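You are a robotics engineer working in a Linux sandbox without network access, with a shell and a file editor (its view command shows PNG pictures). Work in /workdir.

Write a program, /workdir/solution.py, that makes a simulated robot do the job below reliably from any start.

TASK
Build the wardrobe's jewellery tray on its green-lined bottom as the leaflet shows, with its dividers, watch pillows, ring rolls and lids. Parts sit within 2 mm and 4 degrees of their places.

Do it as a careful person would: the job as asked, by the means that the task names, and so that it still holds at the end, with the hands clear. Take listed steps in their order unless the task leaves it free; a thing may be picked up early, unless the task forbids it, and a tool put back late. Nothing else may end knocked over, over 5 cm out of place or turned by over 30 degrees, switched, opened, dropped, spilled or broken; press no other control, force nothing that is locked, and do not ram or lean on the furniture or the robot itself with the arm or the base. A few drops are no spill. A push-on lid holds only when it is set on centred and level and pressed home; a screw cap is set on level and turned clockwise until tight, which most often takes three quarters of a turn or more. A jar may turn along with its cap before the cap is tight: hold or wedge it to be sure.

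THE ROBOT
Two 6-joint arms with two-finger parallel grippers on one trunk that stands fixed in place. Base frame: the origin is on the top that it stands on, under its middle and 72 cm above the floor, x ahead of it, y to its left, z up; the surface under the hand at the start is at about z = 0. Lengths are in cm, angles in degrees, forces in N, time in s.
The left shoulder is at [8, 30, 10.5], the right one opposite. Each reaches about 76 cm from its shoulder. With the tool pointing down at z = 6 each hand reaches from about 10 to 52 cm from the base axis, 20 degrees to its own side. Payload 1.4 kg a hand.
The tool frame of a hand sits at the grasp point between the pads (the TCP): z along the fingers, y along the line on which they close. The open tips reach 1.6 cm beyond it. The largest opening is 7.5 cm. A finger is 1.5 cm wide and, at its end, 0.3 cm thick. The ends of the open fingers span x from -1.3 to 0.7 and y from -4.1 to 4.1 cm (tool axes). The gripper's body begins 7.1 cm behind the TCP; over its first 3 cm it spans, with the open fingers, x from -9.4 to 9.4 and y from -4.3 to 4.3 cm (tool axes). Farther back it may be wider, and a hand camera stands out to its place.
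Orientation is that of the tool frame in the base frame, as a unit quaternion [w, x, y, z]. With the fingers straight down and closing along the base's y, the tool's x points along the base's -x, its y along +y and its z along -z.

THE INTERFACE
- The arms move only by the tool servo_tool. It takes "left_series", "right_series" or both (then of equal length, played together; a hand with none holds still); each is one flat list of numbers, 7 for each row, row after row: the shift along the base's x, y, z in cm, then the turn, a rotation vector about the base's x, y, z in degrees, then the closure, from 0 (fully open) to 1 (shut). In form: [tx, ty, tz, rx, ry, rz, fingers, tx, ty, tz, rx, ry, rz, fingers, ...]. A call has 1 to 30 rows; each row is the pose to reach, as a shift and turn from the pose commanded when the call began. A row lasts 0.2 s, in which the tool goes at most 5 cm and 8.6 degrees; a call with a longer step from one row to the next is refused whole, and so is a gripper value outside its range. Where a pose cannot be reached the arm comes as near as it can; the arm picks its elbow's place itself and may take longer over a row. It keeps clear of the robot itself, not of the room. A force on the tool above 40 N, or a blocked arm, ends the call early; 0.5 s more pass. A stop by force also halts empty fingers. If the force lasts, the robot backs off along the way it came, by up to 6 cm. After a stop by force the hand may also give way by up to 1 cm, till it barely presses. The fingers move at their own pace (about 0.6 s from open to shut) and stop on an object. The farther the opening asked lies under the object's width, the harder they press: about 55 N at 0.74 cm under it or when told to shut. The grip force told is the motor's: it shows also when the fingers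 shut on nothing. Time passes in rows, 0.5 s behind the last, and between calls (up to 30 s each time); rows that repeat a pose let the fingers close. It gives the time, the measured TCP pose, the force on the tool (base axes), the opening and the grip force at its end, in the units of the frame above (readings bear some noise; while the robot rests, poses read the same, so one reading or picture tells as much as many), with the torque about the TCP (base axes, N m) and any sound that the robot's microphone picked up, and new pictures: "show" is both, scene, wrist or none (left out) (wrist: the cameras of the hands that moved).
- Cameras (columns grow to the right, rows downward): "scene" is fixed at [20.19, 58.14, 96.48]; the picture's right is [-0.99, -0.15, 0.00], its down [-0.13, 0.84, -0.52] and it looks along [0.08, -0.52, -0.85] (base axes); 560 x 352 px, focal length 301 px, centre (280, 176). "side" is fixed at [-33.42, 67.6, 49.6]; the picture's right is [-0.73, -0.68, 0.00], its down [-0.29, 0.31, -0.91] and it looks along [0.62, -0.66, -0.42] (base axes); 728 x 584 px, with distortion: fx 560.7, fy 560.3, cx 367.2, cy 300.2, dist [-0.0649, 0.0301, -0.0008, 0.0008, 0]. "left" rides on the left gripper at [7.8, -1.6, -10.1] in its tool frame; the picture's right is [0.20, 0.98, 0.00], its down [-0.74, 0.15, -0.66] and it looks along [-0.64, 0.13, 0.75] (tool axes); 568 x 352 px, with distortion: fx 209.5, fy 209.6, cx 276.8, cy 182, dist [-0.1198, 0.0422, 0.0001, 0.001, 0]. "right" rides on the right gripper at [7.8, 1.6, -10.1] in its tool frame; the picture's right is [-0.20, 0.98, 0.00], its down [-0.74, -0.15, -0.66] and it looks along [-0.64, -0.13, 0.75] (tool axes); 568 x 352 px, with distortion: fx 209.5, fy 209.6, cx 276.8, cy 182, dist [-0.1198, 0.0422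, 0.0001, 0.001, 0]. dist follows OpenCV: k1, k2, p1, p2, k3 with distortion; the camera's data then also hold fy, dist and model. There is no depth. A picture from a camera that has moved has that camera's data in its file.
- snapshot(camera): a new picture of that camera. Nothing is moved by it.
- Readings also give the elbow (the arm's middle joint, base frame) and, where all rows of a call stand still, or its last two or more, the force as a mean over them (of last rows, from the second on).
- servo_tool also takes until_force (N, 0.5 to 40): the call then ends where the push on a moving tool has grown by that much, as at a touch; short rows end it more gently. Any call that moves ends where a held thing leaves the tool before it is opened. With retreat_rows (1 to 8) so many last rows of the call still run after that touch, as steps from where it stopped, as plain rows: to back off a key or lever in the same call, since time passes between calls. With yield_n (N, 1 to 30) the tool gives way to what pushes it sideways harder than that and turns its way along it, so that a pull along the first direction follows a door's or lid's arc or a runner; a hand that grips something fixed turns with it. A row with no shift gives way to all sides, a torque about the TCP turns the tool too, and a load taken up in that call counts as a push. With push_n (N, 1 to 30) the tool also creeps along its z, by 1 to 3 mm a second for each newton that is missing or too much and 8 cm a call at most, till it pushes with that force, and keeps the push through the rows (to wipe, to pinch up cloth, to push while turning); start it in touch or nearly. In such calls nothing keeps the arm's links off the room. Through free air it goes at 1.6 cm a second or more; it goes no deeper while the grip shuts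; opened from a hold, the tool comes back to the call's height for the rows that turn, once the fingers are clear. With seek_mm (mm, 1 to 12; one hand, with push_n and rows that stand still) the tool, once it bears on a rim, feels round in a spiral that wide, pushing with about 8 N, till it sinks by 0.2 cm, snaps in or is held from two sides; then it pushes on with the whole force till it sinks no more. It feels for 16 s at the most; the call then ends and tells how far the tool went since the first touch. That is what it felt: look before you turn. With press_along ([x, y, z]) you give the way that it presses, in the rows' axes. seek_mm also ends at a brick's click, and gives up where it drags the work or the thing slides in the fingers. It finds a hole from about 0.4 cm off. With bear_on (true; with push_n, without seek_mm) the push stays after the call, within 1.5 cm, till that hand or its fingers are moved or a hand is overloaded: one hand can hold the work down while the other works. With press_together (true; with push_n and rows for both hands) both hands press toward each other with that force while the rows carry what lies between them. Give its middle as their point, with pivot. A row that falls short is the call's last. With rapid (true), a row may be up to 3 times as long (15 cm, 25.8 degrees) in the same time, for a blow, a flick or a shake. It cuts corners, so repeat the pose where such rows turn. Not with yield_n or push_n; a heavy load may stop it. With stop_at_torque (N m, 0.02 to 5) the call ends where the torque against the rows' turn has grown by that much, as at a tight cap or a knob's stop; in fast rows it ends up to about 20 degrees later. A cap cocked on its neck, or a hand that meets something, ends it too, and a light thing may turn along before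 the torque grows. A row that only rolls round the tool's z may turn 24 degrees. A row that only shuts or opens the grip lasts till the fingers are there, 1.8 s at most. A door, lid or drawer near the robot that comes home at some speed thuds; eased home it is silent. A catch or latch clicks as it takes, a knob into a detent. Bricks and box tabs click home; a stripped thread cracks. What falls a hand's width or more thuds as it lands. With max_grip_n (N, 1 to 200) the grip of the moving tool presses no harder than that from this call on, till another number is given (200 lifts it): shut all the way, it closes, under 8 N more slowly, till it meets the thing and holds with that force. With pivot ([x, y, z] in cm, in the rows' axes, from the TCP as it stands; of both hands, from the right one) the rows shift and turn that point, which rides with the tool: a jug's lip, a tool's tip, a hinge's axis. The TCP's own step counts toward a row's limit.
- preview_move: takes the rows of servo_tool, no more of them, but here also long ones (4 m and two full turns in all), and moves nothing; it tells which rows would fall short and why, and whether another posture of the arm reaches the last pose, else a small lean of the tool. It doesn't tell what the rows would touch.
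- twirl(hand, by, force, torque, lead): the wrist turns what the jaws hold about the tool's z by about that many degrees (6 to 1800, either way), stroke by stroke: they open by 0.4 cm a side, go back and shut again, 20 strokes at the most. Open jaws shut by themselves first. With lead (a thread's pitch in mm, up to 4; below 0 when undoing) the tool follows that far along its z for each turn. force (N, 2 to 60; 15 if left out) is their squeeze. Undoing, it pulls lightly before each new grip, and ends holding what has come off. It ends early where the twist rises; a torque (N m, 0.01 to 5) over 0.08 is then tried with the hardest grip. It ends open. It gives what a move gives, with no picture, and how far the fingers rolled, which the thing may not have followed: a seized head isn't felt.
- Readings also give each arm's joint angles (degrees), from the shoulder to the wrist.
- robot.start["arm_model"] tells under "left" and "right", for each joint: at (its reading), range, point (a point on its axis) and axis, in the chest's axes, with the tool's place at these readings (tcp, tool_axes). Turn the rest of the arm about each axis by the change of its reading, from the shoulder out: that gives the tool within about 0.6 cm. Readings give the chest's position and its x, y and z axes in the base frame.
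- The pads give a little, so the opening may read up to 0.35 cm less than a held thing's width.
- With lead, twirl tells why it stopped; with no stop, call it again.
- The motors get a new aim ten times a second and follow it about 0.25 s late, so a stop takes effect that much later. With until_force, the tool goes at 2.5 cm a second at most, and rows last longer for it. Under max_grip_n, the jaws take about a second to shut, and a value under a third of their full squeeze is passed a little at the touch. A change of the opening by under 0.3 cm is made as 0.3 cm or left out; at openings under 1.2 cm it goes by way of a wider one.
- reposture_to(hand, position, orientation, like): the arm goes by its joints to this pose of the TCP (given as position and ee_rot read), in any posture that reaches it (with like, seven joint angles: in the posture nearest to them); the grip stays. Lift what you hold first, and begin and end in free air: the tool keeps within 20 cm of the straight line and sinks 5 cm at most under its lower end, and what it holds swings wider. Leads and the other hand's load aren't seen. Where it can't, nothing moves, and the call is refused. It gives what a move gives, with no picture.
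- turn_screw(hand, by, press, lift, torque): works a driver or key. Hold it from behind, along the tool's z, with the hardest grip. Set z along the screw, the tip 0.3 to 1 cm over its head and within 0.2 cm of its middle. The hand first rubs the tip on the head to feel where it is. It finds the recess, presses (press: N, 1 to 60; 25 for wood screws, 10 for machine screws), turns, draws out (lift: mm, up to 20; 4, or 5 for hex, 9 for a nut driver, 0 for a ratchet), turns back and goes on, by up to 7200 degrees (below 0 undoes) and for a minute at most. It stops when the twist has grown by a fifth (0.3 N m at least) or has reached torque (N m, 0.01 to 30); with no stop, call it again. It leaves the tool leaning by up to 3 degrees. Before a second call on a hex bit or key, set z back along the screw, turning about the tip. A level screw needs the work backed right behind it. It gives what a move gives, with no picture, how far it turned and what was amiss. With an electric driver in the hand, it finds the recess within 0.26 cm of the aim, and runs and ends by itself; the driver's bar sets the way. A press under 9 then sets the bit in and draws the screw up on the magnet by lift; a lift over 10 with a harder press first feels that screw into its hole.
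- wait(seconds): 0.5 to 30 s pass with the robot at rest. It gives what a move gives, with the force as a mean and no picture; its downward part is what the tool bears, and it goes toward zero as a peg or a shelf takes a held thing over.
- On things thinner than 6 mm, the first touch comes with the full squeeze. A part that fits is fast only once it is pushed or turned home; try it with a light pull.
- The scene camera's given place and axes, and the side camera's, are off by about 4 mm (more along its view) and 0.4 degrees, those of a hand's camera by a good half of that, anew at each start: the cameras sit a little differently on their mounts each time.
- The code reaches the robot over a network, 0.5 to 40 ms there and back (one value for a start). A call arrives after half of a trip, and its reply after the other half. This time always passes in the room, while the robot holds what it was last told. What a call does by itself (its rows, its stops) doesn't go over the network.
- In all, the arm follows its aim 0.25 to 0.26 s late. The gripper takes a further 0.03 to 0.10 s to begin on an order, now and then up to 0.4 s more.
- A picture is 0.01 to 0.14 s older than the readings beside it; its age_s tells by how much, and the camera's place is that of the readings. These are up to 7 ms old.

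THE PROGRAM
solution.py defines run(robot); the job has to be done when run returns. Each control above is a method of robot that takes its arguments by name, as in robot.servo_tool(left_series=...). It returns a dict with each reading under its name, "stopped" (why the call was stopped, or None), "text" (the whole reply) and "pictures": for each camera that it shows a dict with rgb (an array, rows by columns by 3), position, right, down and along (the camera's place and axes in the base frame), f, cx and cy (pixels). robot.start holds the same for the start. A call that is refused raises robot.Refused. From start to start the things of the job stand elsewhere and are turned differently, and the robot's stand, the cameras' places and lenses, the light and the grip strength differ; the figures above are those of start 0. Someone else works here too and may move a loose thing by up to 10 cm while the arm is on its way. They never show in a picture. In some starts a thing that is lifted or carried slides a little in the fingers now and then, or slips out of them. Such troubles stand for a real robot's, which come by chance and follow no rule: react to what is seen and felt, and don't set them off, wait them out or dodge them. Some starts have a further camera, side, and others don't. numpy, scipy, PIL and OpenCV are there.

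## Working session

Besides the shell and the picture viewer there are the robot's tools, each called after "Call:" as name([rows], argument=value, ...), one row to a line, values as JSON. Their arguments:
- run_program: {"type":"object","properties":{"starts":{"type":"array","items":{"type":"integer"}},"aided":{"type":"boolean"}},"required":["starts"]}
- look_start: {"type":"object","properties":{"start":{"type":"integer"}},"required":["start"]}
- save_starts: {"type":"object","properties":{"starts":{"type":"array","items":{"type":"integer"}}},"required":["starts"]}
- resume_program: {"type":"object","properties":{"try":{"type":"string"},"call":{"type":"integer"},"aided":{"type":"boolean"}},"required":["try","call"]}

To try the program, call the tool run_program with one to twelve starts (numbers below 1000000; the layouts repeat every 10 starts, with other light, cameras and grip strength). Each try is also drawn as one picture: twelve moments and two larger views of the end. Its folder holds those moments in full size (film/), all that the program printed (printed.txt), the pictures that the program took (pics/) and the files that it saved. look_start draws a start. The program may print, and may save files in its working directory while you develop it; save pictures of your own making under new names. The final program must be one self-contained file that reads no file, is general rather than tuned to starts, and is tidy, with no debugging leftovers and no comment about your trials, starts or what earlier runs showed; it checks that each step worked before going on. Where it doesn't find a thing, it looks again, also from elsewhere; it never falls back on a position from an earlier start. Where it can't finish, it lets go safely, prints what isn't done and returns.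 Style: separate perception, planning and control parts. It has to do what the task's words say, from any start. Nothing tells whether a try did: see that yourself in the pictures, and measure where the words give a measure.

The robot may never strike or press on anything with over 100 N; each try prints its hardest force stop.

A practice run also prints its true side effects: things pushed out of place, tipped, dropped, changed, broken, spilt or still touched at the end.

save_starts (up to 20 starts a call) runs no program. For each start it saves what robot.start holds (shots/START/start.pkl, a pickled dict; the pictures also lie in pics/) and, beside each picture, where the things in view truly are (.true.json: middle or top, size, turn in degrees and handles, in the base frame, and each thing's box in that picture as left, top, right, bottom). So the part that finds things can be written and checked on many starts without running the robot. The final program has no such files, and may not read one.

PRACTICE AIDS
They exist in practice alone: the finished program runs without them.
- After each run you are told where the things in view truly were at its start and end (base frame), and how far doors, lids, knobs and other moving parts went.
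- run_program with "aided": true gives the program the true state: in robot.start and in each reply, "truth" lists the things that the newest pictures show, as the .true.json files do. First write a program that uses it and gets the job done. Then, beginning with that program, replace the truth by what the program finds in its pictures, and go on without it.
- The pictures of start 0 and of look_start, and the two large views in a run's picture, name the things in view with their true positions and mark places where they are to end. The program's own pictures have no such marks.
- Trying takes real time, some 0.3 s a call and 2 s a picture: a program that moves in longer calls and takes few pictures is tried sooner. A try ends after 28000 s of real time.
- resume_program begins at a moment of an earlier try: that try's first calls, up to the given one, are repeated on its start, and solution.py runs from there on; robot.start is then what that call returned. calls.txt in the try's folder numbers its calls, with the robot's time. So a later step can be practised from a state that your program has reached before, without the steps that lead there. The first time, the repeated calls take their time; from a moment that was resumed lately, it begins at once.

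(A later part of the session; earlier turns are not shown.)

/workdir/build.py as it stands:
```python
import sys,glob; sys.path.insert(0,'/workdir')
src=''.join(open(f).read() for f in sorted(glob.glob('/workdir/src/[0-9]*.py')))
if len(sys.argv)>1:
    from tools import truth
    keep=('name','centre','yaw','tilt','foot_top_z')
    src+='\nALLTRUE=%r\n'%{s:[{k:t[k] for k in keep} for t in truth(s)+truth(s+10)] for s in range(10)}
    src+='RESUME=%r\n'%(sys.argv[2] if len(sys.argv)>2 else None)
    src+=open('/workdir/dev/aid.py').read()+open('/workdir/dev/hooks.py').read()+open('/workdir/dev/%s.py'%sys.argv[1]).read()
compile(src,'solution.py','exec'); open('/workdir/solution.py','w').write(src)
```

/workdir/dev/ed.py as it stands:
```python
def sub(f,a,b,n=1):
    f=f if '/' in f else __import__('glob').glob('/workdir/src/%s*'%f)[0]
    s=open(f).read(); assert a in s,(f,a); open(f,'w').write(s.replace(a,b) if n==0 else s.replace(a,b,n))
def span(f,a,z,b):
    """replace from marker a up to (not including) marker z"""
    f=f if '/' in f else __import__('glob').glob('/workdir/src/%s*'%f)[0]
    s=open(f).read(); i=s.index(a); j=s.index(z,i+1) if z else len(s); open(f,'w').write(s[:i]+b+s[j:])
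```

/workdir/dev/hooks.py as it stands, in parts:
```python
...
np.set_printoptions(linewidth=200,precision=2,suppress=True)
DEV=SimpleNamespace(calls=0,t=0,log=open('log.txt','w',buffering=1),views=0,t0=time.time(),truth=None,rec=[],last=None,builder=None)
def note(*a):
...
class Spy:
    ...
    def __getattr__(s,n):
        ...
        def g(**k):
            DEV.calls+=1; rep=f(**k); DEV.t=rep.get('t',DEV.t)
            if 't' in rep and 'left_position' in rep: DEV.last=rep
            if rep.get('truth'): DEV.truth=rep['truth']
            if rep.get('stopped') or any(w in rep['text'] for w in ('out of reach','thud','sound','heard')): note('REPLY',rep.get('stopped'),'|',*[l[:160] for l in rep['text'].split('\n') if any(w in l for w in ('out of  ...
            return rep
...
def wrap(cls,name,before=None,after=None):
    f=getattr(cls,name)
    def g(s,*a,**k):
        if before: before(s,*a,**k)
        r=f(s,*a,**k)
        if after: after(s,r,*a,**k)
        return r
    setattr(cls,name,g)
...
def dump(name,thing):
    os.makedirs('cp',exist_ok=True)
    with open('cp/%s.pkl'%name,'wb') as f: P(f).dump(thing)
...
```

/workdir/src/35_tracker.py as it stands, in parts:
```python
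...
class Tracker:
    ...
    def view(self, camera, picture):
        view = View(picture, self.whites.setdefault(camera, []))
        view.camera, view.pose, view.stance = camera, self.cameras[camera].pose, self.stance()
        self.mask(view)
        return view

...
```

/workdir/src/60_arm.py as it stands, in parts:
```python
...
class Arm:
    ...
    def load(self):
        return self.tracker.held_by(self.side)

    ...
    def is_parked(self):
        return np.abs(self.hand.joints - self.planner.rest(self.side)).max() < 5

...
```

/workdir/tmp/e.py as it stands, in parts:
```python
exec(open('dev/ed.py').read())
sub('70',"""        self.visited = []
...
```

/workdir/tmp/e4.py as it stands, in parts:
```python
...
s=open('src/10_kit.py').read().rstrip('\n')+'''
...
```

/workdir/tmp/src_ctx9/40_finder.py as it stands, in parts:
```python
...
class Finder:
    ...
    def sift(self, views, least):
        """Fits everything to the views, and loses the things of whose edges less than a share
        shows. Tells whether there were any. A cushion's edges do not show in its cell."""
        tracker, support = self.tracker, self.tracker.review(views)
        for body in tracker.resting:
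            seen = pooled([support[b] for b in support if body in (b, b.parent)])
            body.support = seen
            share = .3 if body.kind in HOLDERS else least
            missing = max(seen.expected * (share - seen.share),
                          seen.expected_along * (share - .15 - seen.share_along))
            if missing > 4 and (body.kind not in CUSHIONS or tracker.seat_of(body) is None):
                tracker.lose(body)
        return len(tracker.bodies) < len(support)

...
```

```bash
cd /workdir && ls shots/0 shots/0/pics | head -30; python - <<'E'
import json,glob
f=sorted(glob.glob('shots/0/**/*.true.json',recursive=True))
print(f)
d=json.load(open(f[-1]))
print(type(d), len(d))
t=d if isinstance(d,list) else d.get('things',d)
for x in (t[:3] if isinstance(t,list) else list(t.items())[:3]): print(x)
E
ls runs/031_start99 | head; ls runs/031_start99/pics | tail -5; cat dev/run_full.py dev/aid.py
```

```text
shots/0:
pics
start.pkl

shots/0/pics:
000_left.json
000_left.png
000_left.true.json
000_right.json
000_right.png
000_right.true.json
000_scene.json
000_scene.png
000_scene.true.json
000_side.json
000_side.png
000_side.true.json
['shots/0/pics/000_left.true.json', 'shots/0/pics/000_right.true.json', 'shots/0/pics/000_scene.true.json', 'shots/0/pics/000_side.true.json']
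<class 'dict'> 2
{'name': 'lined tray bottom', 'centre': [24.9, -1.6, 1.2], 'size': [27.0, 19.0, 1.8], 'yaw': -160.0, 'tilt': 0, 'foot_top_z': [0.3, 2.1], 'box': [329, 301, 478, 378]}
{'name': 'long tray wall', 'centre': [22.2, 34.3, 3.2], 'size': [27.0, 1.2, 4.5], 'yaw': -83.0, 'tilt': 0, 'foot_top_z': [0.9, 5.4], 'box': [148, 369, 290, 488]}
{'name': 'short tray wall', 'centre': [27.6, -24.2, 3.2], 'size': [17.3, 1.0, 4.5], 'yaw': -179.0, 'tilt': 0, 'foot_top_z': [0.9, 5.4], 'box': [419, 263, 491, 305]}
calls.txt
cp
film
film.png
log.txt
pics
printed.txt
solution.py
v
656_right.png
661_scene.json
661_scene.png
662_side.json
662_side.png
VERBOSE=True; MOST_TROUBLES=6; MOST_STEPS=70
def run(robot):
    DEV.robot=robot=Spy(robot)
    try:
        if RESUME: b=restore(RESUME); b.troubles=0
        else: b=Builder(robot)
        b.build(); b.clear_away()
        undone=[k for k,_ in b.jobs()]; print('undone',undone,'troubles',b.troubles); note('UNDONE',*undone)
    except Exception: note('CRASH',traceback.format_exc()[-1200:]); print('CRASH')
    note('END %.0fs'%(time.time()-DEV.t0))
NAMES={'lined tray bottom':BOTTOM,'long tray wall':LONG_WALL,'short tray wall':SHORT_WALL,'long divider':LONG_DIVIDER,'short divider':SHORT_DIVIDER,'watch pillow':PILLOW,'ring roll':ROLL,'cell lid':LID,'long board holder':LONG_HOLDER,'short board holder':SHORT_HOLDER,'leaflet':LEAFLET}
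def true_pose(t):
    k=NAMES[t['name']]; T=flat(*t['centre'][:2],t['foot_top_z'][0],t['yaw'])
    if 'HOLDER' in k.upper(): T=T@turn(Z,90*('short' in k))
    return k,T
def draw(view,scale=2):
    im=cv2.resize(view.rgb.astype(np.uint8),None,fx=scale,fy=scale,interpolation=cv2.INTER_CUBIC)
    E=getattr(view,'edges',None)
    if E is not None:
        for u,m,w in zip(E.uv,E.met,E.worth):
            x,y=((u+.5)*scale).astype(int); k=1+(w>.5 and scale>1.2); im[y:y+k,x:x+k]=(0,255,255) if m>.3 else (255,0,255)
    return im[::-1,::-1] if view.camera in SIDES else im
def aided_bodies(tr,things,noise=0,rng=np.random.default_rng(0)):
    uniq={}
    for t in things:
        if not any(t['name']==u['name'] and norm(np.subtract(t['centre'],u['centre']))<1 for u in uniq.values()): uniq[len(uniq)]=t
    for t in uniq.values():
        k,T=true_pose(t); sp=np.array([.3,.3,.03,.3,.3,1.5])
        if t['tilt']>45: T=flat(*t['centre'][:2],.6,t['yaw'])@turn(X,90)@shift(z=-2.25)
        if k==BOTTOM: sp[2:5]=.2,.7,.7
        tr.put(tr.lost(k)[0],nudge(T,noise*rng.normal(size=6)*sp*[1,1,0,0,0,1]),sp)
    for kind,hk in ((LONG_DIVIDER,LONG_HOLDER),(SHORT_DIVIDER,SHORT_HOLDER)):
        if not any(b.kind==hk for b in tr.bodies):
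            a,b=[b for b in tr.bodies if b.kind==kind]; w=min([c for c in tr.bodies if c.kind==SHORT_WALL],key=lambda c:norm(c.middle-a.middle)) if kind==SHORT_DIVIDER else None
            if (a.middle[0]>b.middle[0]) if w is None else norm(w.middle-a.middle)>norm(w.middle-b.middle): a,b=b,a
            c=a.middle*1.5-b.middle*.5; tr.put(tr.lost(hk)[0],flat(c[0],c[1],0,heading(a.pose)),[.3,.3,.03,.3,.3,1.5])
class AnyTable:
    def holds(self,P): return ((P[...,0]>8)&(P[...,0]<60)&(np.abs(P[...,1])<55)&(norm(np.abs(P[...,:2])-(6,30),axis=-1)>11)).all(-1)
LEAF={0:(60.4,-24.9,-90),1:(63.5,-50,-93),2:(63.2,-22.4,-93),3:(56.8,-54.3,-94),4:(59.9,-10,-90),5:(59.4,-9.6,-92),6:(63,-2.5,-94),7:(61.3,-8,-84),8:(61,-11,-90),9:(56.3,-17.4,-93)}
TRAYS=[(25,-2),(32,-9),(32,13),(29,-23),(48,25),(32,22.5),(33,22.5),(41,27),(26,23),(29,20)]
def layout_of(things):
    c=[t for t in things if 'bottom' in t['name']][0]['centre'][:2]
    return int(np.argmin(norm(np.array(TRAYS)-c,axis=1)))
def with_leaflet(things):
    x,y,a=LEAF[layout_of(things)]
    return [t for t in things if t['name']!='leaflet']+[dict(name='leaflet',centre=[x,y,11.8],yaw=a,tilt=0,foot_top_z=[0,23])]
def survey_data(s):
    """tracker, planner, [(camera, picture, readings)]"""
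    st,out=pickle.load(open(glob.glob('/workdir/runs/*_start%d/survey.pkl'%s)[0],'rb')); tr=Tracker(st); pl=Planner(tr)
    mount={c:inv(read_pose(st,c))@camera_pose(st['pictures'][c]) for c in SIDES}
    def readings(Ts):
        r={}
        for c,T in Ts.items(): r.update({c+'_position':T[:3,3],c+'_ee_rot':np.roll(Rotation.from_matrix(T[:3,:3]).as_quat(),1),c+'_gripper_width':7.5})
        return r
    rest={c:tr.hands[c].chain.forward(RAISED+(-60 if c=='left' else 60,0,0,0,0,0)) for c in SIDES}
    shots=[(c,p,st) for c,p in st['pictures'].items()]
    for c,r in out:
        p=r['pictures'][c]; Ts=dict(rest)
        if c in SIDES: Ts[c]=camera_pose(p)@inv(mount[c])
        shots.append((c,p,readings(Ts)))
    things=st['truth']+[t for c,r in out for t in r['truth']]+truth(s%10)+truth(s%10+10)
    return tr,pl,shots,things

def body_error(b,things):
    best=(99,0,0)
    for t in things:
        if NAMES.get(t['name'])==b.kind:
            G=true_pose(t)[1]; per=360 if b.kind in (LONG_WALL,SHORT_WALL,LEAFLET) else 180
            best=min(best,(norm(np.array(t['centre'][:2])-b.middle[:2]),abs((heading(G)-heading(b.pose)+per/2)%per-per/2),b.middle[2]-t['centre'][2]))
    return best
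def short(kind): return kind[0]+kind.split()[-1][:2]

def survey_views(s,side=True):
    """tracker, views, true things"""
    f=glob.glob('/workdir/runs/*_start%d/survey2.pkl'%s)
    if f:
        st,raw,things=pickle.load(open(f[-1],'rb')); tr=Tracker(st); views=[]
        for c,p,stance in raw:
            if c=='side' and not side: continue
            tr.assume(stance); views.append(tr.view(c,p))
        things=things+truth(s%10)+truth(s%10+10)
    else:
        tr,pl,shots,things=survey_data(s); views=[]
        for c,p,r in shots:
            if c=='side' and not side: continue
            tr.follow(r); views.append(tr.view(c,p))
    return tr,views,with_leaflet(things)
```

```bash
cd /workdir && cat src/60_arm.py; grep -n "RELEASE" src/*.py
```

```text
# ======================================================================================
# Control: one arm
# ======================================================================================

ROW_SHIFT, ROW_TURN = 4.3, 7.5      # the longest step from one row to the next
GRIP_FORCE = {ROLL: 12, PILLOW: 12}

# Shaking the joints by this much from row to row frees them from their friction.
SHAKE = np.array([.6, 1.4, -1.4, .9, .8, .8])


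def row_lengths(poses, start):
    """How far poses are from a start, in longest rows."""
    turns = Rotation.from_matrix(poses[:, :3, :3] @ start[:3, :3].T).magnitude()
    return np.maximum(norm(poses[:, :3, 3] - start[:3, 3], axis=1) / ROW_SHIFT,
                      np.degrees(turns) / ROW_TURN)


def snapshot(robot, tracker, camera):
    return tracker.view(camera, robot.snapshot(camera=camera)['pictures'][camera])


class Arm:
    """Moves a tool to where it truly has to be, grips, and looks through its camera."""

    def __init__(self, robot, planner, side):
        self.robot, self.planner, self.side = robot, planner, side
        self.tracker, self.hand = planner.tracker, planner.tracker.hands[side]
        self.commanded, self.opening = read_pose(robot.start, side), self.hand.opening
        self.grasp, self.taken_from, self.setbacks = None, None, 0

    @property
    def load(self):
        return self.tracker.held_by(self.side)

    def posture(self):
        """The posture last commanded."""
        return self.hand.chain.inverse(self.commanded)

    def aim(self):
        """The true pose that the last command stands for."""
        return self.hand.pose_at(self.posture())

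    def series(self, poses, opening):
        """The rows that lead from the commanded pose through some poses."""
        closure = np.clip(1 - opening / FULL_OPENING, 0, 1)
        rows = [np.r_[difference(T, self.commanded), closure] for T in poses]
        return {self.side + '_series': np.ravel(rows).tolist()}

    def play(self, postures, touching=False, **options):
        """Runs through postures, a row for each or more where it takes that."""
        poses, last = [], self.commanded
        for T in self.hand.chain.forward(np.clip(postures, *(self.hand.chain.limits + (.2, -.2)).T)):
            count = int(row_lengths(T[None], last)[0] - 1e-3) + 1
            poses += list(between(last, T, np.linspace(0, 1, count + 1)[1:]))
            last = T
        while poses:
            turns = [norm(difference(T, self.commanded)[3:]) for T in poses[:30]]
            count = (np.maximum.accumulate(turns) < 120).sum()
            reply = self.robot.servo_tool(**self.series(poses[:count], self.opening), show='none',
                                          **options)
            self.tracker.follow(reply, touching)
            self.commanded, poses = poses[count - 1], poses[count:]
            if reply['stopped'] or 'out of reach' in reply['text']:
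                self.commanded = read_pose(reply, self.side)
                raise Trouble(f'the {self.side} arm was stopped: {reply["stopped"] or "out of reach"}')

    def would_pass(self, postures, opening):
        """Whether the robot says that it would let the arm go to and through some postures."""
        way = self.planner.path(self.side, postures[0])
        way = np.vstack([way[np.linspace(0, len(way) - 1, 20).astype(int)], postures[1:]])
        reply = self.robot.preview_move(**self.series(self.hand.chain.forward(way), opening))
        return 'fall short' not in reply['text']

    def postures_for(self, poses):
        q, margin = self.planner.reach(self.side, np.asarray(poses))
        if margin.min() < -.8:
            raise Trouble(f'the {self.side} arm does not reach')
        return q

    def travel(self, goal):
        """Goes to a posture by a clear way."""
        way = self.planner.path(self.side, goal)
        poses, last, stops = self.hand.chain.forward(way), self.commanded, []
        while not stops or stops[-1] < len(way) - 1:
            first = stops[-1] + 1 if stops else 0
            pace = min(1, .3 + .25 * len(stops), .3 + .06 * (len(way) - first))
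            within = np.cumsum(row_lengths(poses[first:], last) > pace) == 0
            stops.append(first + max(0, within.sum() - 1))
            last = poses[stops[-1]]
        self.play(way[stops])

    def travel_over(self, T, heights):
        """Goes by a clear way to above a pose, by the first of some heights that it reaches."""
        self.travel(self.postures_for(self.planner.highest(self.side, T, heights)))

    def is_parked(self):
        return np.abs(self.hand.joints - self.planner.rest(self.side)).max() < 5

    def park(self):
        if not self.is_parked():
            self.travel(self.planner.rest(self.side))

    def lead(self, poses, touching=True):
        """Leads the tool through poses, a row for each, with the joints shaken loose."""
        q = self.postures_for(poses)
        swings = np.linspace(*(.7, .4) if touching else (1, .25), len(q)) * (-1) ** np.arange(len(q))
        self.play(np.vstack([q + np.outer(swings, SHAKE), q[-1]]), touching)

    def ease_to(self, T, pace=.8, rows_to_settle=1, touching=False):
        """Goes straight to a pose, by so many cm a row."""
        step = difference(T, self.aim())
        count = 1 + int(max(norm(step[:3]), norm(step[3:]) / 4) / pace)
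        shares = np.r_[np.linspace(0, 1, count + 1)[1:], np.ones(rows_to_settle)]
        self.lead(between(self.aim(), T, shares), touching)

    def settle_at(self, T):
        """Comes to rest at a pose in free air; later commands make up for how far it fell short."""
        self.ease_to(T, rows_to_settle=8)
        self.commanded = self.hand.chain.forward(.4 * self.posture() + .6 * self.hand.joints)

    def relax(self):
        """Stops pressing on whatever the hand touches."""
        self.ease_to(self.hand.pose, rows_to_settle=3, touching=True)

    def lift(self, heights=(7, 6, 5, 3.5, 2.2)):
        self.ease_to(self.planner.highest(self.side, self.aim(), heights))

    def withdraw(self, distance):
        """Draws the fingers back along themselves, as far as the arm allows."""
        self.ease_to(self.planner.first_reached(self.side, [
            self.aim() @ shift(z=-share * distance) for share in (1, .8, .6, .4, 0)]))

    def grip(self, opening, **options):
        self.opening = min(opening, FULL_OPENING)
        self.play([self.posture()] * 4, **options)

    def view(self):
        return snapshot(self.robot, self.tracker, self.side)

    def close_on(self, body, grasp):
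        """Grips a part that is between the fingers."""
        soft = body.kind in GRIP_FORCE
        self.grip(0, max_grip_n=GRIP_FORCE.get(body.kind, 200))
        if abs(self.hand.opening - grasp.width + .15) > (.9 if soft else .35):
            raise Trouble(f'the fingers missed the {body.kind}')
        self.grasp, self.taken_from, self.setbacks = grasp, body.pose, 0

    def take_over(self, body):
        """Takes the gripped part as moving with the hand, and as lying square between the pads."""
        on_knob = body.kind == LID and self.grasp.use != PASS
        self.tracker.attach(body, self.hand, [.1, .5, .05, 5, .5, .5 if on_knob else 4])
        between_pads = [(0, 0, 0), (0, 0, 4)] if on_knob else \
            apply(squared(self.grasp).pose, [(0, 0, 2), (-4, 0, -2), (4, 0, -2)])
        askew = np.median(np.abs(self.grasp.pose[:3, Y]))
        self.tracker.constrain(body, self.hand, between_pads, Y, 0,
                               .08 + 1.5 * askew if body.kind in CUSHIONS else .015)
        body.place = None

    def is_empty(self):
        return self.hand.opening < self.grasp.width / 2

    def check_hold(self, slip=.07):
        """Looks how the part lies between the fingers now, where it may have slipped so far."""
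        body = self.load
        if self.is_empty():
            raise Trouble(f'the {body.kind} has slipped out')
        support = self.tracker.refit(self.view(), body, (slip, .3, 1))
        if support[body].poor:
            raise Trouble(f'the {body.kind} has shifted in the fingers')
        return support

    def let_go(self, parent, spare):
        """Opens the fingers by so much; the part then stays with another frame, or with none."""
        self.tracker.attach(self.load, parent, [.1, .1, .2, 1, 1, 1])
        self.grip(self.hand.opening + spare)

    def get_clear(self):
        """Gets out of whatever the hand was at, with its part if it still has it."""
        self.grip(self.opening)
        if self.load and self.is_empty():
            self.tracker.lose(self.load)
        if not self.load and self.opening == 0:
            self.grip(self.hand.opening + 1)
        if self.load:
            self.lift()
        elif not self.is_parked():
            self.withdraw(4)
src/55_route.py:22:RELEASE = {ROLL: 2.2, PILLOW: 1.9}      # how far above its place a cushion is let go
src/55_route.py:94:        heights, done = (RELEASE.get(self.kind, 0), ENTRY[self.kind], ENTRY[self.kind] + 1.3), set()
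src/65_fitting.py:168:        release, count = RELEASE[self.body.kind], 59 + 30 * (boldness > 0)
```

```bash
cd /workdir && cp -r src tmp/src_ctx10 && python - <<'E'
exec(open('dev/ed.py').read())
sub('40',"            body.support = seen\n","")
h=open('dev/hooks.py').read()
h=h.replace("if rep.get('truth'): DEV.truth=rep['truth']","if rep.get('truth'): DEV.truth=rep['truth']; DEV.truths.append((DEV.calls,DEV.tag,k.get('camera'),rep['truth']))")
h=h.replace("builder=None)","builder=None,truths=[],tag='')")
h+='''
def tagged(t): DEV.tag=t
wrap(Fitting,'arrive',lambda s,T:tagged('fit '+s.body.kind))
wrap(Fitting,'finish',after=lambda s,r,*a:tagged('released '+s.body.kind))
wrap(Builder,'press',lambda s,b:tagged('before press '+b.kind),lambda s,r,b:(tagged('pressed '+b.kind),s.arms['right' if s.arms['left'].is_parked() else 'left'].view()))
wrap(Builder,'take',lambda s,side,body,g:tagged('take '+body.kind))
wrap(Builder,'clear_away',lambda s:tagged('end'),lambda s,r:pickle.dump(DEV.truths,open('truths.pkl','wb')))
'''
open('dev/hooks.py','w').write(h)
E
python build.py run_full && grep -n "hasattr(b,'support')" dev/*.py | cut -c1-60
```

```text
dev/hooks.py:98:wrap(Finder,'sift',lambda s,views,least:dump
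dev/t22.py:5:    if hasattr(b,'support'): print('     lose',
```

Call:
run_program(starts=[100,101,102,103,105,106,107,108], aided=true)

```text
start 100: the program ran to its end; ended at 1468 s after 602 calls; force stops 0; side effects: none; picture: runs/032_start100/film.png
truly, at the start (base frame, cm): lined tray bottom middle [24.9, -1.6, 1.2], turned -160.0 degrees; long tray wall middle [22.2, 34.3, 3.2], turned -83.0 degrees; short tray wall middle [27.6, -24.2, 3.2], turned -179.0 degrees; long divider middle [31.1, 35.4, 2.7], turned -83.0 degrees; short divider middle [27.7, -33.2, 2.7], turned 1.0 degrees; watch pillow middle [55.3, 31.2, 1.9], turned -100.0 degrees; ring roll middle [29.1, -53.5, 1.6], turned -97.0 degrees; cell lid middle [42.7, -24.0, 1.3], turned -95.0 degrees; long tray wall middle [26.6, 34.9, 3.2], turned 97.0 degrees; short tray wall middle [27.6, -28.7, 3.2], turned 1.0 degrees; long divider middle [35.6, 36.0, 2.7], turned -83.0 degrees; short divider middle [27.7, -37.7, 2.7], turned 1.0 degrees; watch pillow middle [53.1, 7.4, 1.9], turned 46.0 degrees; ring roll middle [34.7, -51.8, 1.6], turned -85.0 degrees; cell lid middle [41.3, -45.9, 1.3], turned 100.0 degrees; long board holder middle [28.9, 35.1, 1.1], turned -83.0 degrees
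truly, at the end (base frame, cm): lined tray bottom middle [24.8, -1.5, 1.2], turned -160.0 degrees; long tray wall middle [21.7, 6.9, 3.5], turned -160.0 degrees; short tray wall middle [13.1, -5.7, 3.5], turned -70.0 degrees; long divider middle [23.7, 1.3, 3.0], turned -160.0 degrees; short divider middle [20.8, -2.9, 3.0], turned 110.0 degrees; watch pillow middle [17.0, -4.3, 3.1], turned 20.0 degrees; cell lid middle [26.7, -6.8, 5.5], turned -159.0 degrees; long tray wall middle [27.8, -9.9, 3.5], turned 20.0 degrees; short tray wall middle [36.4, 2.9, 3.5], turned 110.0 degrees; long divider middle [25.7, -4.2, 3.0], turned -160.0 degrees; short divider middle [28.7, 0.0, 3.0], turned 110.0 degrees; watch pillow middle [32.5, 1.5, 3.1], turned 21.0 degrees; ring roll middle [24.2, -0.3, 2.8], turned 20.0 degrees; cell lid middle [22.7, 4.0, 5.5], turned 20.0 degrees; long board holder middle [28.8, 35.1, 1.1], turned -83.0 degrees; short board holder middle [27.7, -31.0, 1.1], turned -89.0 degrees
Trouble: a long wall does not sit in its place.
Trouble: no long wall is within reach.
Trouble: the right arm was stopped: stopped in row 9 (right hand): the held thing left the tool; the commanded pose is now the measured one.
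undone [] troubles 3

start 101: the program ran to its end; ended at 1365 s after 581 calls; force stops 0; side effects: none; picture: runs/032_start101/film.png
truly, at the start (base frame, cm): lined tray bottom middle [32.5, -9.0, 1.2], turned -176.0 degrees; long tray wall middle [24.7, 20.0, 3.2], turned -97.0 degrees; short tray wall middle [30.7, -38.5, 3.2], turned 177.0 degrees; long divider middle [33.6, 18.9, 2.7], turned -97.0 degrees; short divider middle [30.3, -47.5, 2.7], turned -3.0 degrees; watch pillow middle [59.2, 19.2, 1.9], turned 81.0 degrees; ring roll middle [12.1, -47.8, 1.6], turned -161.0 degrees; cell lid middle [45.0, -41.1, 1.3], turned -83.0 degrees; long tray wall middle [12.0, 5.3, 2.3], turned 72.0 degrees; short tray wall middle [30.5, -43.0, 3.2], turned -3.0 degrees; long divider middle [38.1, 18.3, 2.7], turned -97.0 degrees; short divider middle [30.1, -52.0, 2.7], turned -3.0 degrees; watch pillow middle [57.3, 7.8, 1.9], turned -148.0 degrees; ring roll middle [13.1, -59.1, 1.6], turned -105.0 degrees; cell lid middle [25.4, -68.8, 1.3], turned 177.0 degrees; long board holder middle [31.4, 19.1, 1.1], turned -97.0 degrees
truly, at the end (base frame, cm): lined tray bottom middle [32.5, -9.0, 1.2], turned -176.0 degrees; long tray wall middle [33.1, -17.9, 3.5], turned 4.0 degrees; short tray wall middle [20.1, -9.9, 3.5], turned -86.0 degrees; long divider middle [32.3, -6.1, 3.0], turned 4.0 degrees; short divider middle [28.3, -9.3, 3.0], turned 94.0 degrees; watch pillow middle [40.7, -8.5, 3.1], turned 4.0 degrees; ring roll middle [32.4, -7.8, 2.8], turned 4.0 degrees; cell lid middle [32.9, -14.8, 5.5], turned 4.0 degrees; long tray wall middle [31.8, -0.1, 3.5], turned -176.0 degrees; short tray wall middle [44.9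, -8.1, 3.5], turned 94.0 degrees; long divider middle [32.7, -11.9, 3.0], turned 4.0 degrees; short divider middle [36.7, -8.7, 3.0], turned 94.0 degrees; watch pillow middle [24.4, -9.5, 3.1], turned -176.0 degrees; ring roll middle [32.6, -10.3, 2.8], turned 4.0 degrees; cell lid middle [32.0, -3.2, 5.5], turned -176.0 degrees; short board holder middle [30.4, -45.1, 1.1], turned -92.0 degrees
undone [] troubles 0

start 102: the program ran to its end; ended at 1268 s after 517 calls; force stops 0; side effects: none; picture: runs/032_start102/film.png
truly, at the start (base frame, cm): lined tray bottom middle [31.7, 13.2, 1.2], turned -93.0 degrees; long tray wall middle [15.1, 46.5, 2.3], turned -77.0 degrees; short tray wall middle [26.5, -7.1, 3.2], turned 180.0 degrees; long divider middle [36.6, 50.1, 2.7], turned -89.0 degrees; short divider middle [26.5, -16.1, 2.7], turned 0.0 degrees; watch pillow middle [62.9, 34.3, 1.9], turned 74.0 degrees; ring roll middle [12.5, 10.3, 1.6], turned -11.0 degrees; cell lid middle [55.6, 21.5, 1.3], turned -67.0 degrees; long tray wall middle [32.1, 50.0, 3.2], turned 91.0 degrees; short tray wall middle [26.5, -11.6, 3.2], turned 0.0 degrees; long divider middle [41.1, 50.2, 2.7], turned -89.0 degrees; short divider middle [26.5, -20.6, 2.7], turned 0.0 degrees; watch pillow middle [47.8, 32.7, 1.9], turned -19.0 degrees; ring roll middle [20.8, -29.8, 1.6], turned -95.0 degrees; cell lid middle [57.0, 9.9, 1.3], turned 91.0 degrees; long board holder middle [34.4, 50.0, 1.1], turned -89.0 degrees
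truly, at the end (base frame, cm): lined tray bottom middle [31.7, 13.2, 1.2], turned -93.0 degrees; long tray wall middle [40.6, 12.7, 3.5], turned 87.0 degrees; short tray wall middle [32.4, 25.6, 3.5], turned 177.0 degrees; long divider middle [28.8, 13.4, 3.0], turned 87.0 degrees; short divider middle [31.9, 17.4, 3.0], turned 177.0 degrees; watch pillow middle [31.1, 5.1, 3.1], turned 87.0 degrees; ring roll middle [33.0, 13.2, 2.8], turned 87.0 degrees; cell lid middle [37.4, 12.9, 5.5], turned -94.0 degrees; long tray wall middle [22.8, 13.8, 3.5], turned -93.0 degrees; short tray wall middle [30.9, 0.9, 3.5], turned -3.0 degrees; long divider middle [34.5, 13.1, 3.0], turned 87.0 degrees; short divider middle [31.4, 9.1, 3.0], turned -3.0 degrees; watch pillow middle [32.1, 21.3, 3.1], turned 87.0 degrees; ring roll middle [30.4, 13.4, 2.8], turned -93.0 degrees; cell lid middle [25.9, 13.5, 5.5], turned 87.0 degrees; long board holder middle [34.3, 50.0, 1.1], turned -89.0 degrees
truly, parts that move: brown sample box right lid wing turns from 90 (shut) to 0 (open) degrees: 0 at the start, 0 to 0 on the way, 0 at the end; brown sample box right back ear turns from 90 (shut) to 0 (open) degrees: 0 at the start, 0 to 0 on the way, 0 at the end
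Trouble: the ring roll is not where it was.
undone [] troubles 1

start 103: the program ran to its end; ended at 1160 s after 482 calls; force stops 0; side effects: none; picture: runs/032_start103/film.png
truly, at the start (base frame, cm): lined tray bottom middle [28.9, -22.8, 1.2], turned -91.0 degrees; long tray wall middle [55.6, 9.7, 2.3], turned -87.0 degrees; short tray wall middle [22.4, -45.0, 3.2], turned -171.0 degrees; long divider middle [19.7, 9.1, 2.7], turned -102.0 degrees; short divider middle [23.8, -53.9, 2.7], turned 9.0 degrees; watch pillow middle [41.3, 14.2, 1.9], turned 116.0 degrees; ring roll middle [3.1, -48.2, 1.6], turned -49.0 degrees; cell lid middle [47.7, -25.2, 1.3], turned 75.0 degrees; long tray wall middle [15.3, 10.1, 3.2], turned 78.0 degrees; short tray wall middle [23.1, -49.5, 3.2], turned 9.0 degrees; long divider middle [24.1, 8.2, 2.7], turned -102.0 degrees; short divider middle [24.5, -58.3, 2.7], turned 9.0 degrees; watch pillow middle [4.6, -10.7, 1.9], turned 170.0 degrees; ring roll middle [24.2, -71.1, 1.6], turned -33.0 degrees; cell lid middle [37.6, -45.4, 1.3], turned -86.0 degrees; short board holder middle [23.5, -51.7, 1.1], turned -81.0 degrees
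truly, at the end (base frame, cm): lined tray bottom middle [28.9, -22.8, 1.2], turned -91.0 degrees; long tray wall middle [20.0, -22.7, 3.5], turned -91.0 degrees; short tray wall middle [29.1, -10.4, 3.5], turned 179.0 degrees; long divider middle [31.8, -22.8, 3.0], turned -91.0 degrees; short divider middle [28.9, -18.6, 3.0], turned -1.0 degrees; watch pillow middle [28.8, -31.1, 3.1], turned -91.0 degrees; ring roll middle [30.2, -22.7, 2.8], turned 89.0 degrees; cell lid middle [23.1, -22.7, 5.5], turned 89.0 degrees; long tray wall middle [37.8, -22.9, 3.5], turned 89.0 degrees; short tray wall middle [28.7, -35.2, 3.5], turned -1.0 degrees; long divider middle [26.0, -22.7, 3.0], turned -91.0 degrees; short divider middle [28.8, -27.0, 3.0], turned -1.0 degrees; watch pillow middle [29.1, -14.5, 3.1], turned -91.0 degrees; ring roll middle [27.7, -22.7, 2.8], turned 89.0 degrees; cell lid middle [34.7, -22.8, 5.5], turned -91.0 degrees; short board holder middle [23.4, -51.4, 1.1], turned -81.0 degrees
Trouble: the left arm was stopped: stopped in row 8 (left hand): the held thing left the tool; the commanded pose is now the measured one.
undone [] troubles 1

start 105: the program ran to its end; ended at 1184 s after 503 calls; force stops 0; side effects: none; picture: runs/032_start105/film.png
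truly, at the start (base frame, cm): lined tray bottom middle [31.9, 22.5, 1.2], turned -91.0 degrees; long tray wall middle [22.3, 54.4, 3.2], turned -87.0 degrees; short tray wall middle [36.0, -2.6, 3.2], turned 154.0 degrees; long divider middle [31.2, 54.9, 2.7], turned -87.0 degrees; short divider middle [32.0, -10.7, 2.7], turned -26.0 degrees; watch pillow middle [56.2, 55.5, 1.9], turned -123.0 degrees; ring roll middle [16.1, 16.5, 1.6], turned -71.0 degrees; cell lid middle [54.0, 25.8, 1.3], turned 145.0 degrees; long tray wall middle [5.8, 53.2, 2.3], turned 45.0 degrees; short tray wall middle [34.0, -6.6, 3.2], turned -26.0 degrees; long divider middle [35.7, 55.1, 2.7], turned -87.0 degrees; short divider middle [30.1, -14.7, 2.7], turned -26.0 degrees; watch pillow middle [53.5, 35.9, 1.9], turned -76.0 degrees; ring roll middle [21.2, -26.4, 1.6], turned 171.0 degrees; cell lid middle [41.5, -28.6, 1.3], turned 71.0 degrees; short board holder middle [33.0, -8.6, 1.1], turned -116.0 degrees
truly, at the end (base frame, cm): lined tray bottom middle [31.9, 22.5, 1.2], turned -91.0 degrees; long tray wall middle [40.9, 22.3, 3.5], turned 89.0 degrees; short tray wall middle [32.1, 34.9, 3.5], turned 179.0 degrees; long divider middle [34.8, 22.4, 3.0], turned 89.0 degrees; short divider middle [32.0, 26.7, 3.0], turned -1.0 degrees; watch pillow middle [31.7, 14.2, 3.1], turned 89.0 degrees; ring roll middle [33.2, 22.5, 2.8], turned -91.0 degrees; cell lid middle [26.2, 22.5, 5.5], turned 89.0 degrees; long tray wall middle [23.0, 22.6, 3.5], turned -91.0 degrees; short tray wall middle [31.7, 10.1, 3.5], turned -1.0 degrees; long divider middle [29.0, 22.5, 3.0], turned 89.0 degrees; short divider middle [31.8, 18.3, 3.0], turned -1.0 degrees; watch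 pillow middle [32.2, 30.6, 3.1], turned -91.0 degrees; ring roll middle [30.7, 22.6, 2.8], turned 89.0 degrees; cell lid middle [37.7, 22.4, 5.5], turned 89.0 degrees; long board holder middle [28.9, 54.7, 1.1], turned -87.0 degrees
truly, parts that move: brown sample box right back ear turns from 90 (shut) to 0 (open) degrees: 0 at the start, 0 to 0 on the way, 0 at the end
undone [] troubles 0

start 106: the program ran to its end; ended at 1565 s after 636 calls; force stops 0; side effects: none; picture: runs/032_start106/film.png
truly, at the start (base frame, cm): lined tray bottom middle [33.1, 22.5, 1.2], turned -90.0 degrees; long tray wall middle [4.0, 63.7, 0.6], turned -107.0 degrees; short tray wall middle [18.2, -0.2, 3.2], turned -162.0 degrees; long divider middle [17.1, 53.4, 2.7], turned -113.0 degrees; short divider middle [20.9, -8.8, 2.7], turned 18.0 degrees; watch pillow middle [51.7, 55.1, 1.9], turned 94.0 degrees; ring roll middle [7.6, 14.4, 1.6], turned -151.0 degrees; cell lid middle [44.7, 2.5, 1.3], turned -92.0 degrees; long tray wall middle [13.0, 55.2, 3.2], turned 67.0 degrees; short tray wall middle [19.6, -4.5, 3.2], turned 18.0 degrees; long divider middle [21.3, 51.7, 2.7], turned -113.0 degrees; short divider middle [22.3, -13.1, 2.7], turned 18.0 degrees; watch pillow middle [49.8, 42.2, 1.9], turned 2.0 degrees; ring roll middle [40.4, -23.4, 1.6], turned -69.0 degrees; cell lid middle [36.0, -8.7, 1.3], turned -77.0 degrees; short board holder middle [20.2, -6.7, 1.1], turned -72.0 degrees
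truly, at the end (base frame, cm): lined tray bottom middle [33.0, 22.4, 1.2], turned -89.0 degrees; long tray wall middle [24.1, 22.3, 3.5], turned -89.0 degrees; short tray wall middle [32.9, 34.8, 3.5], turned -179.0 degrees; long divider middle [35.9, 22.5, 3.0], turned 91.0 degrees; short divider middle [33.0, 26.6, 3.0], turned -179.0 degrees; watch pillow middle [32.9, 30.7, 3.1], turned 91.0 degrees; ring roll middle [34.4, 22.4, 2.8], turned -89.0 degrees; cell lid middle [38.8, 22.4, 5.5], turned -89.0 degrees; long tray wall middle [41.9, 22.5, 3.5], turned 91.0 degrees; short tray wall middle [33.2, 10.0, 3.5], turned 1.0 degrees; long divider middle [30.1, 22.4, 3.0], turned 91.0 degrees; short divider middle [33.1, 18.2, 3.0], turned -179.0 degrees; watch pillow middle [33.2, 14.2, 3.1], turned -89.0 degrees; ring roll middle [31.9, 22.3, 2.8], turned -89.0 degrees; cell lid middle [27.2, 22.3, 5.5], turned 91.0 degrees; long board holder middle [15.0, 54.3, 1.1], turned -112.0 degrees
Trouble: the left arm was stopped: stopped in row 7 (left hand): the held thing left the tool; the commanded pose is now the measured one.
Trouble: the ring roll is not where it was.
Trouble: the left arm was stopped: stopped in row 7 (left hand): the held thing left the tool; the commanded pose is now the measured one.
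undone [] troubles 3

start 107: the program ran to its end; ended at 1236 s after 531 calls; force stops 0; side effects: none; picture: runs/032_start107/film.png
truly, at the start (base frame, cm): lined tray bottom middle [40.6, 27.2, 1.2], turned 5.0 degrees; long tray wall middle [24.4, 55.3, 3.2], turned -91.0 degrees; short tray wall middle [30.1, 2.6, 3.2], turned -177.0 degrees; long divider middle [33.4, 55.2, 2.7], turned -91.0 degrees; short divider middle [30.5, -6.4, 2.7], turned 3.0 degrees; watch pillow middle [47.4, 43.9, 1.9], turned -162.0 degrees; ring roll middle [12.5, 7.3, 1.6], turned -129.0 degrees; cell lid middle [43.5, 3.0, 1.3], turned -90.0 degrees; long tray wall middle [4.4, 46.9, 2.3], turned 143.0 degrees; short tray wall middle [30.3, -1.9, 3.2], turned 3.0 degrees; long divider middle [37.9, 55.1, 2.7], turned -91.0 degrees; short divider middle [30.7, -10.9, 2.7], turned 3.0 degrees; watch pillow middle [57.0, 56.4, 1.9], turned -31.0 degrees; ring roll middle [28.3, -30.1, 1.6], turned -122.0 degrees; cell lid middle [34.6, -21.2, 1.3], turned -179.0 degrees; long board holder middle [31.2, 55.2, 1.1], turned -91.0 degrees
truly, at the end (base frame, cm): lined tray bottom middle [40.6, 27.2, 1.2], turned 5.0 degrees; long tray wall middle [39.8, 36.1, 3.5], turned -175.0 degrees; short tray wall middle [28.3, 26.1, 3.5], turned -85.0 degrees; long divider middle [40.3, 30.1, 3.0], turned -175.0 degrees; short divider middle [36.4, 26.8, 3.0], turned -85.0 degrees; watch pillow middle [32.5, 26.5, 3.1], turned -175.0 degrees; ring roll middle [40.4, 28.5, 2.8], turned 6.0 degrees; cell lid middle [40.1, 33.0, 5.5], turned -175.0 degrees; long tray wall middle [41.4, 18.3, 3.5], turned 5.0 degrees; short tray wall middle [53.0,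 28.4, 3.5], turned 95.0 degrees; long divider middle [40.9, 24.4, 3.0], turned -175.0 degrees; short divider middle [44.8, 27.6, 3.0], turned -85.0 degrees; watch pillow middle [48.9, 28.1, 3.1], turned 5.0 degrees; ring roll middle [40.7, 26.0, 2.8], turned 6.0 degrees; cell lid middle [41.2, 21.4, 5.5], turned 6.0 degrees; long board holder middle [31.1, 55.2, 1.1], turned -91.0 degrees
undone [] troubles 0

start 108: the program ran to its end; ended at 1249 s after 523 calls; force stops 0; side effects: none; picture: runs/032_start108/film.png
truly, at the start (base frame, cm): lined tray bottom middle [26.5, 22.7, 1.2], turned 86.0 degrees; long tray wall middle [8.7, 52.5, 2.3], turned 55.0 degrees; short tray wall middle [25.9, 2.3, 3.2], turned -176.0 degrees; long divider middle [31.0, 56.9, 2.7], turned -98.0 degrees; short divider middle [26.4, -6.7, 2.7], turned 4.0 degrees; watch pillow middle [43.2, 55.2, 1.9], turned -92.0 degrees; ring roll middle [30.9, -23.0, 1.6], turned -39.0 degrees; cell lid middle [43.5, 3.0, 1.3], turned -90.0 degrees; long tray wall middle [53.4, 37.3, 2.3], turned 96.0 degrees; short tray wall middle [26.2, -2.2, 3.2], turned 4.0 degrees; long divider middle [35.4, 56.2, 2.7], turned -98.0 degrees; short divider middle [26.7, -11.2, 2.7], turned 4.0 degrees; watch pillow middle [60.9, 51.3, 1.9], turned -114.0 degrees; ring roll middle [41.9, -28.8, 1.6], turned -38.0 degrees; cell lid middle [43.4, -10.5, 1.3], turned -96.0 degrees; long board holder middle [28.7, 57.2, 1.1], turned -98.0 degrees
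truly, at the end (base frame, cm): lined tray bottom middle [26.5, 22.8, 1.2], turned 86.0 degrees; long tray wall middle [35.4, 22.1, 3.5], turned 86.0 degrees; short tray wall middle [27.4, 35.1, 3.5], turned 176.0 degrees; long divider middle [29.4, 22.6, 3.0], turned 86.0 degrees; short divider middle [26.2, 18.6, 3.0], turned -4.0 degrees; watch pillow middle [25.9, 14.5, 3.1], turned 86.0 degrees; ring roll middle [27.8, 22.6, 2.8], turned 86.0 degrees; cell lid middle [32.3, 22.4, 5.5], turned -94.0 degrees; long tray wall middle [17.6, 23.4, 3.5], turned -94.0 degrees; short tray wall middle [25.6, 10.4, 3.5], turned -4.0 degrees; long divider middle [23.6, 23.0, 3.0], turned 86.0 degrees; short divider middle [26.8, 27.0, 3.0], turned 176.0 degrees; watch pillow middle [27.1, 30.9, 3.1], turned 86.0 degrees; ring roll middle [25.2, 22.9, 2.8], turned 86.0 degrees; cell lid middle [20.7, 23.3, 5.5], turned -94.0 degrees; long board holder middle [28.7, 57.2, 1.1], turned -98.0 degrees
truly, parts that move: brown sample box right back ear turns from 90 (shut) to 0 (open) degrees: 0 at the start, 0 to 0 on the way, 0 at the end
undone [] troubles 0
```

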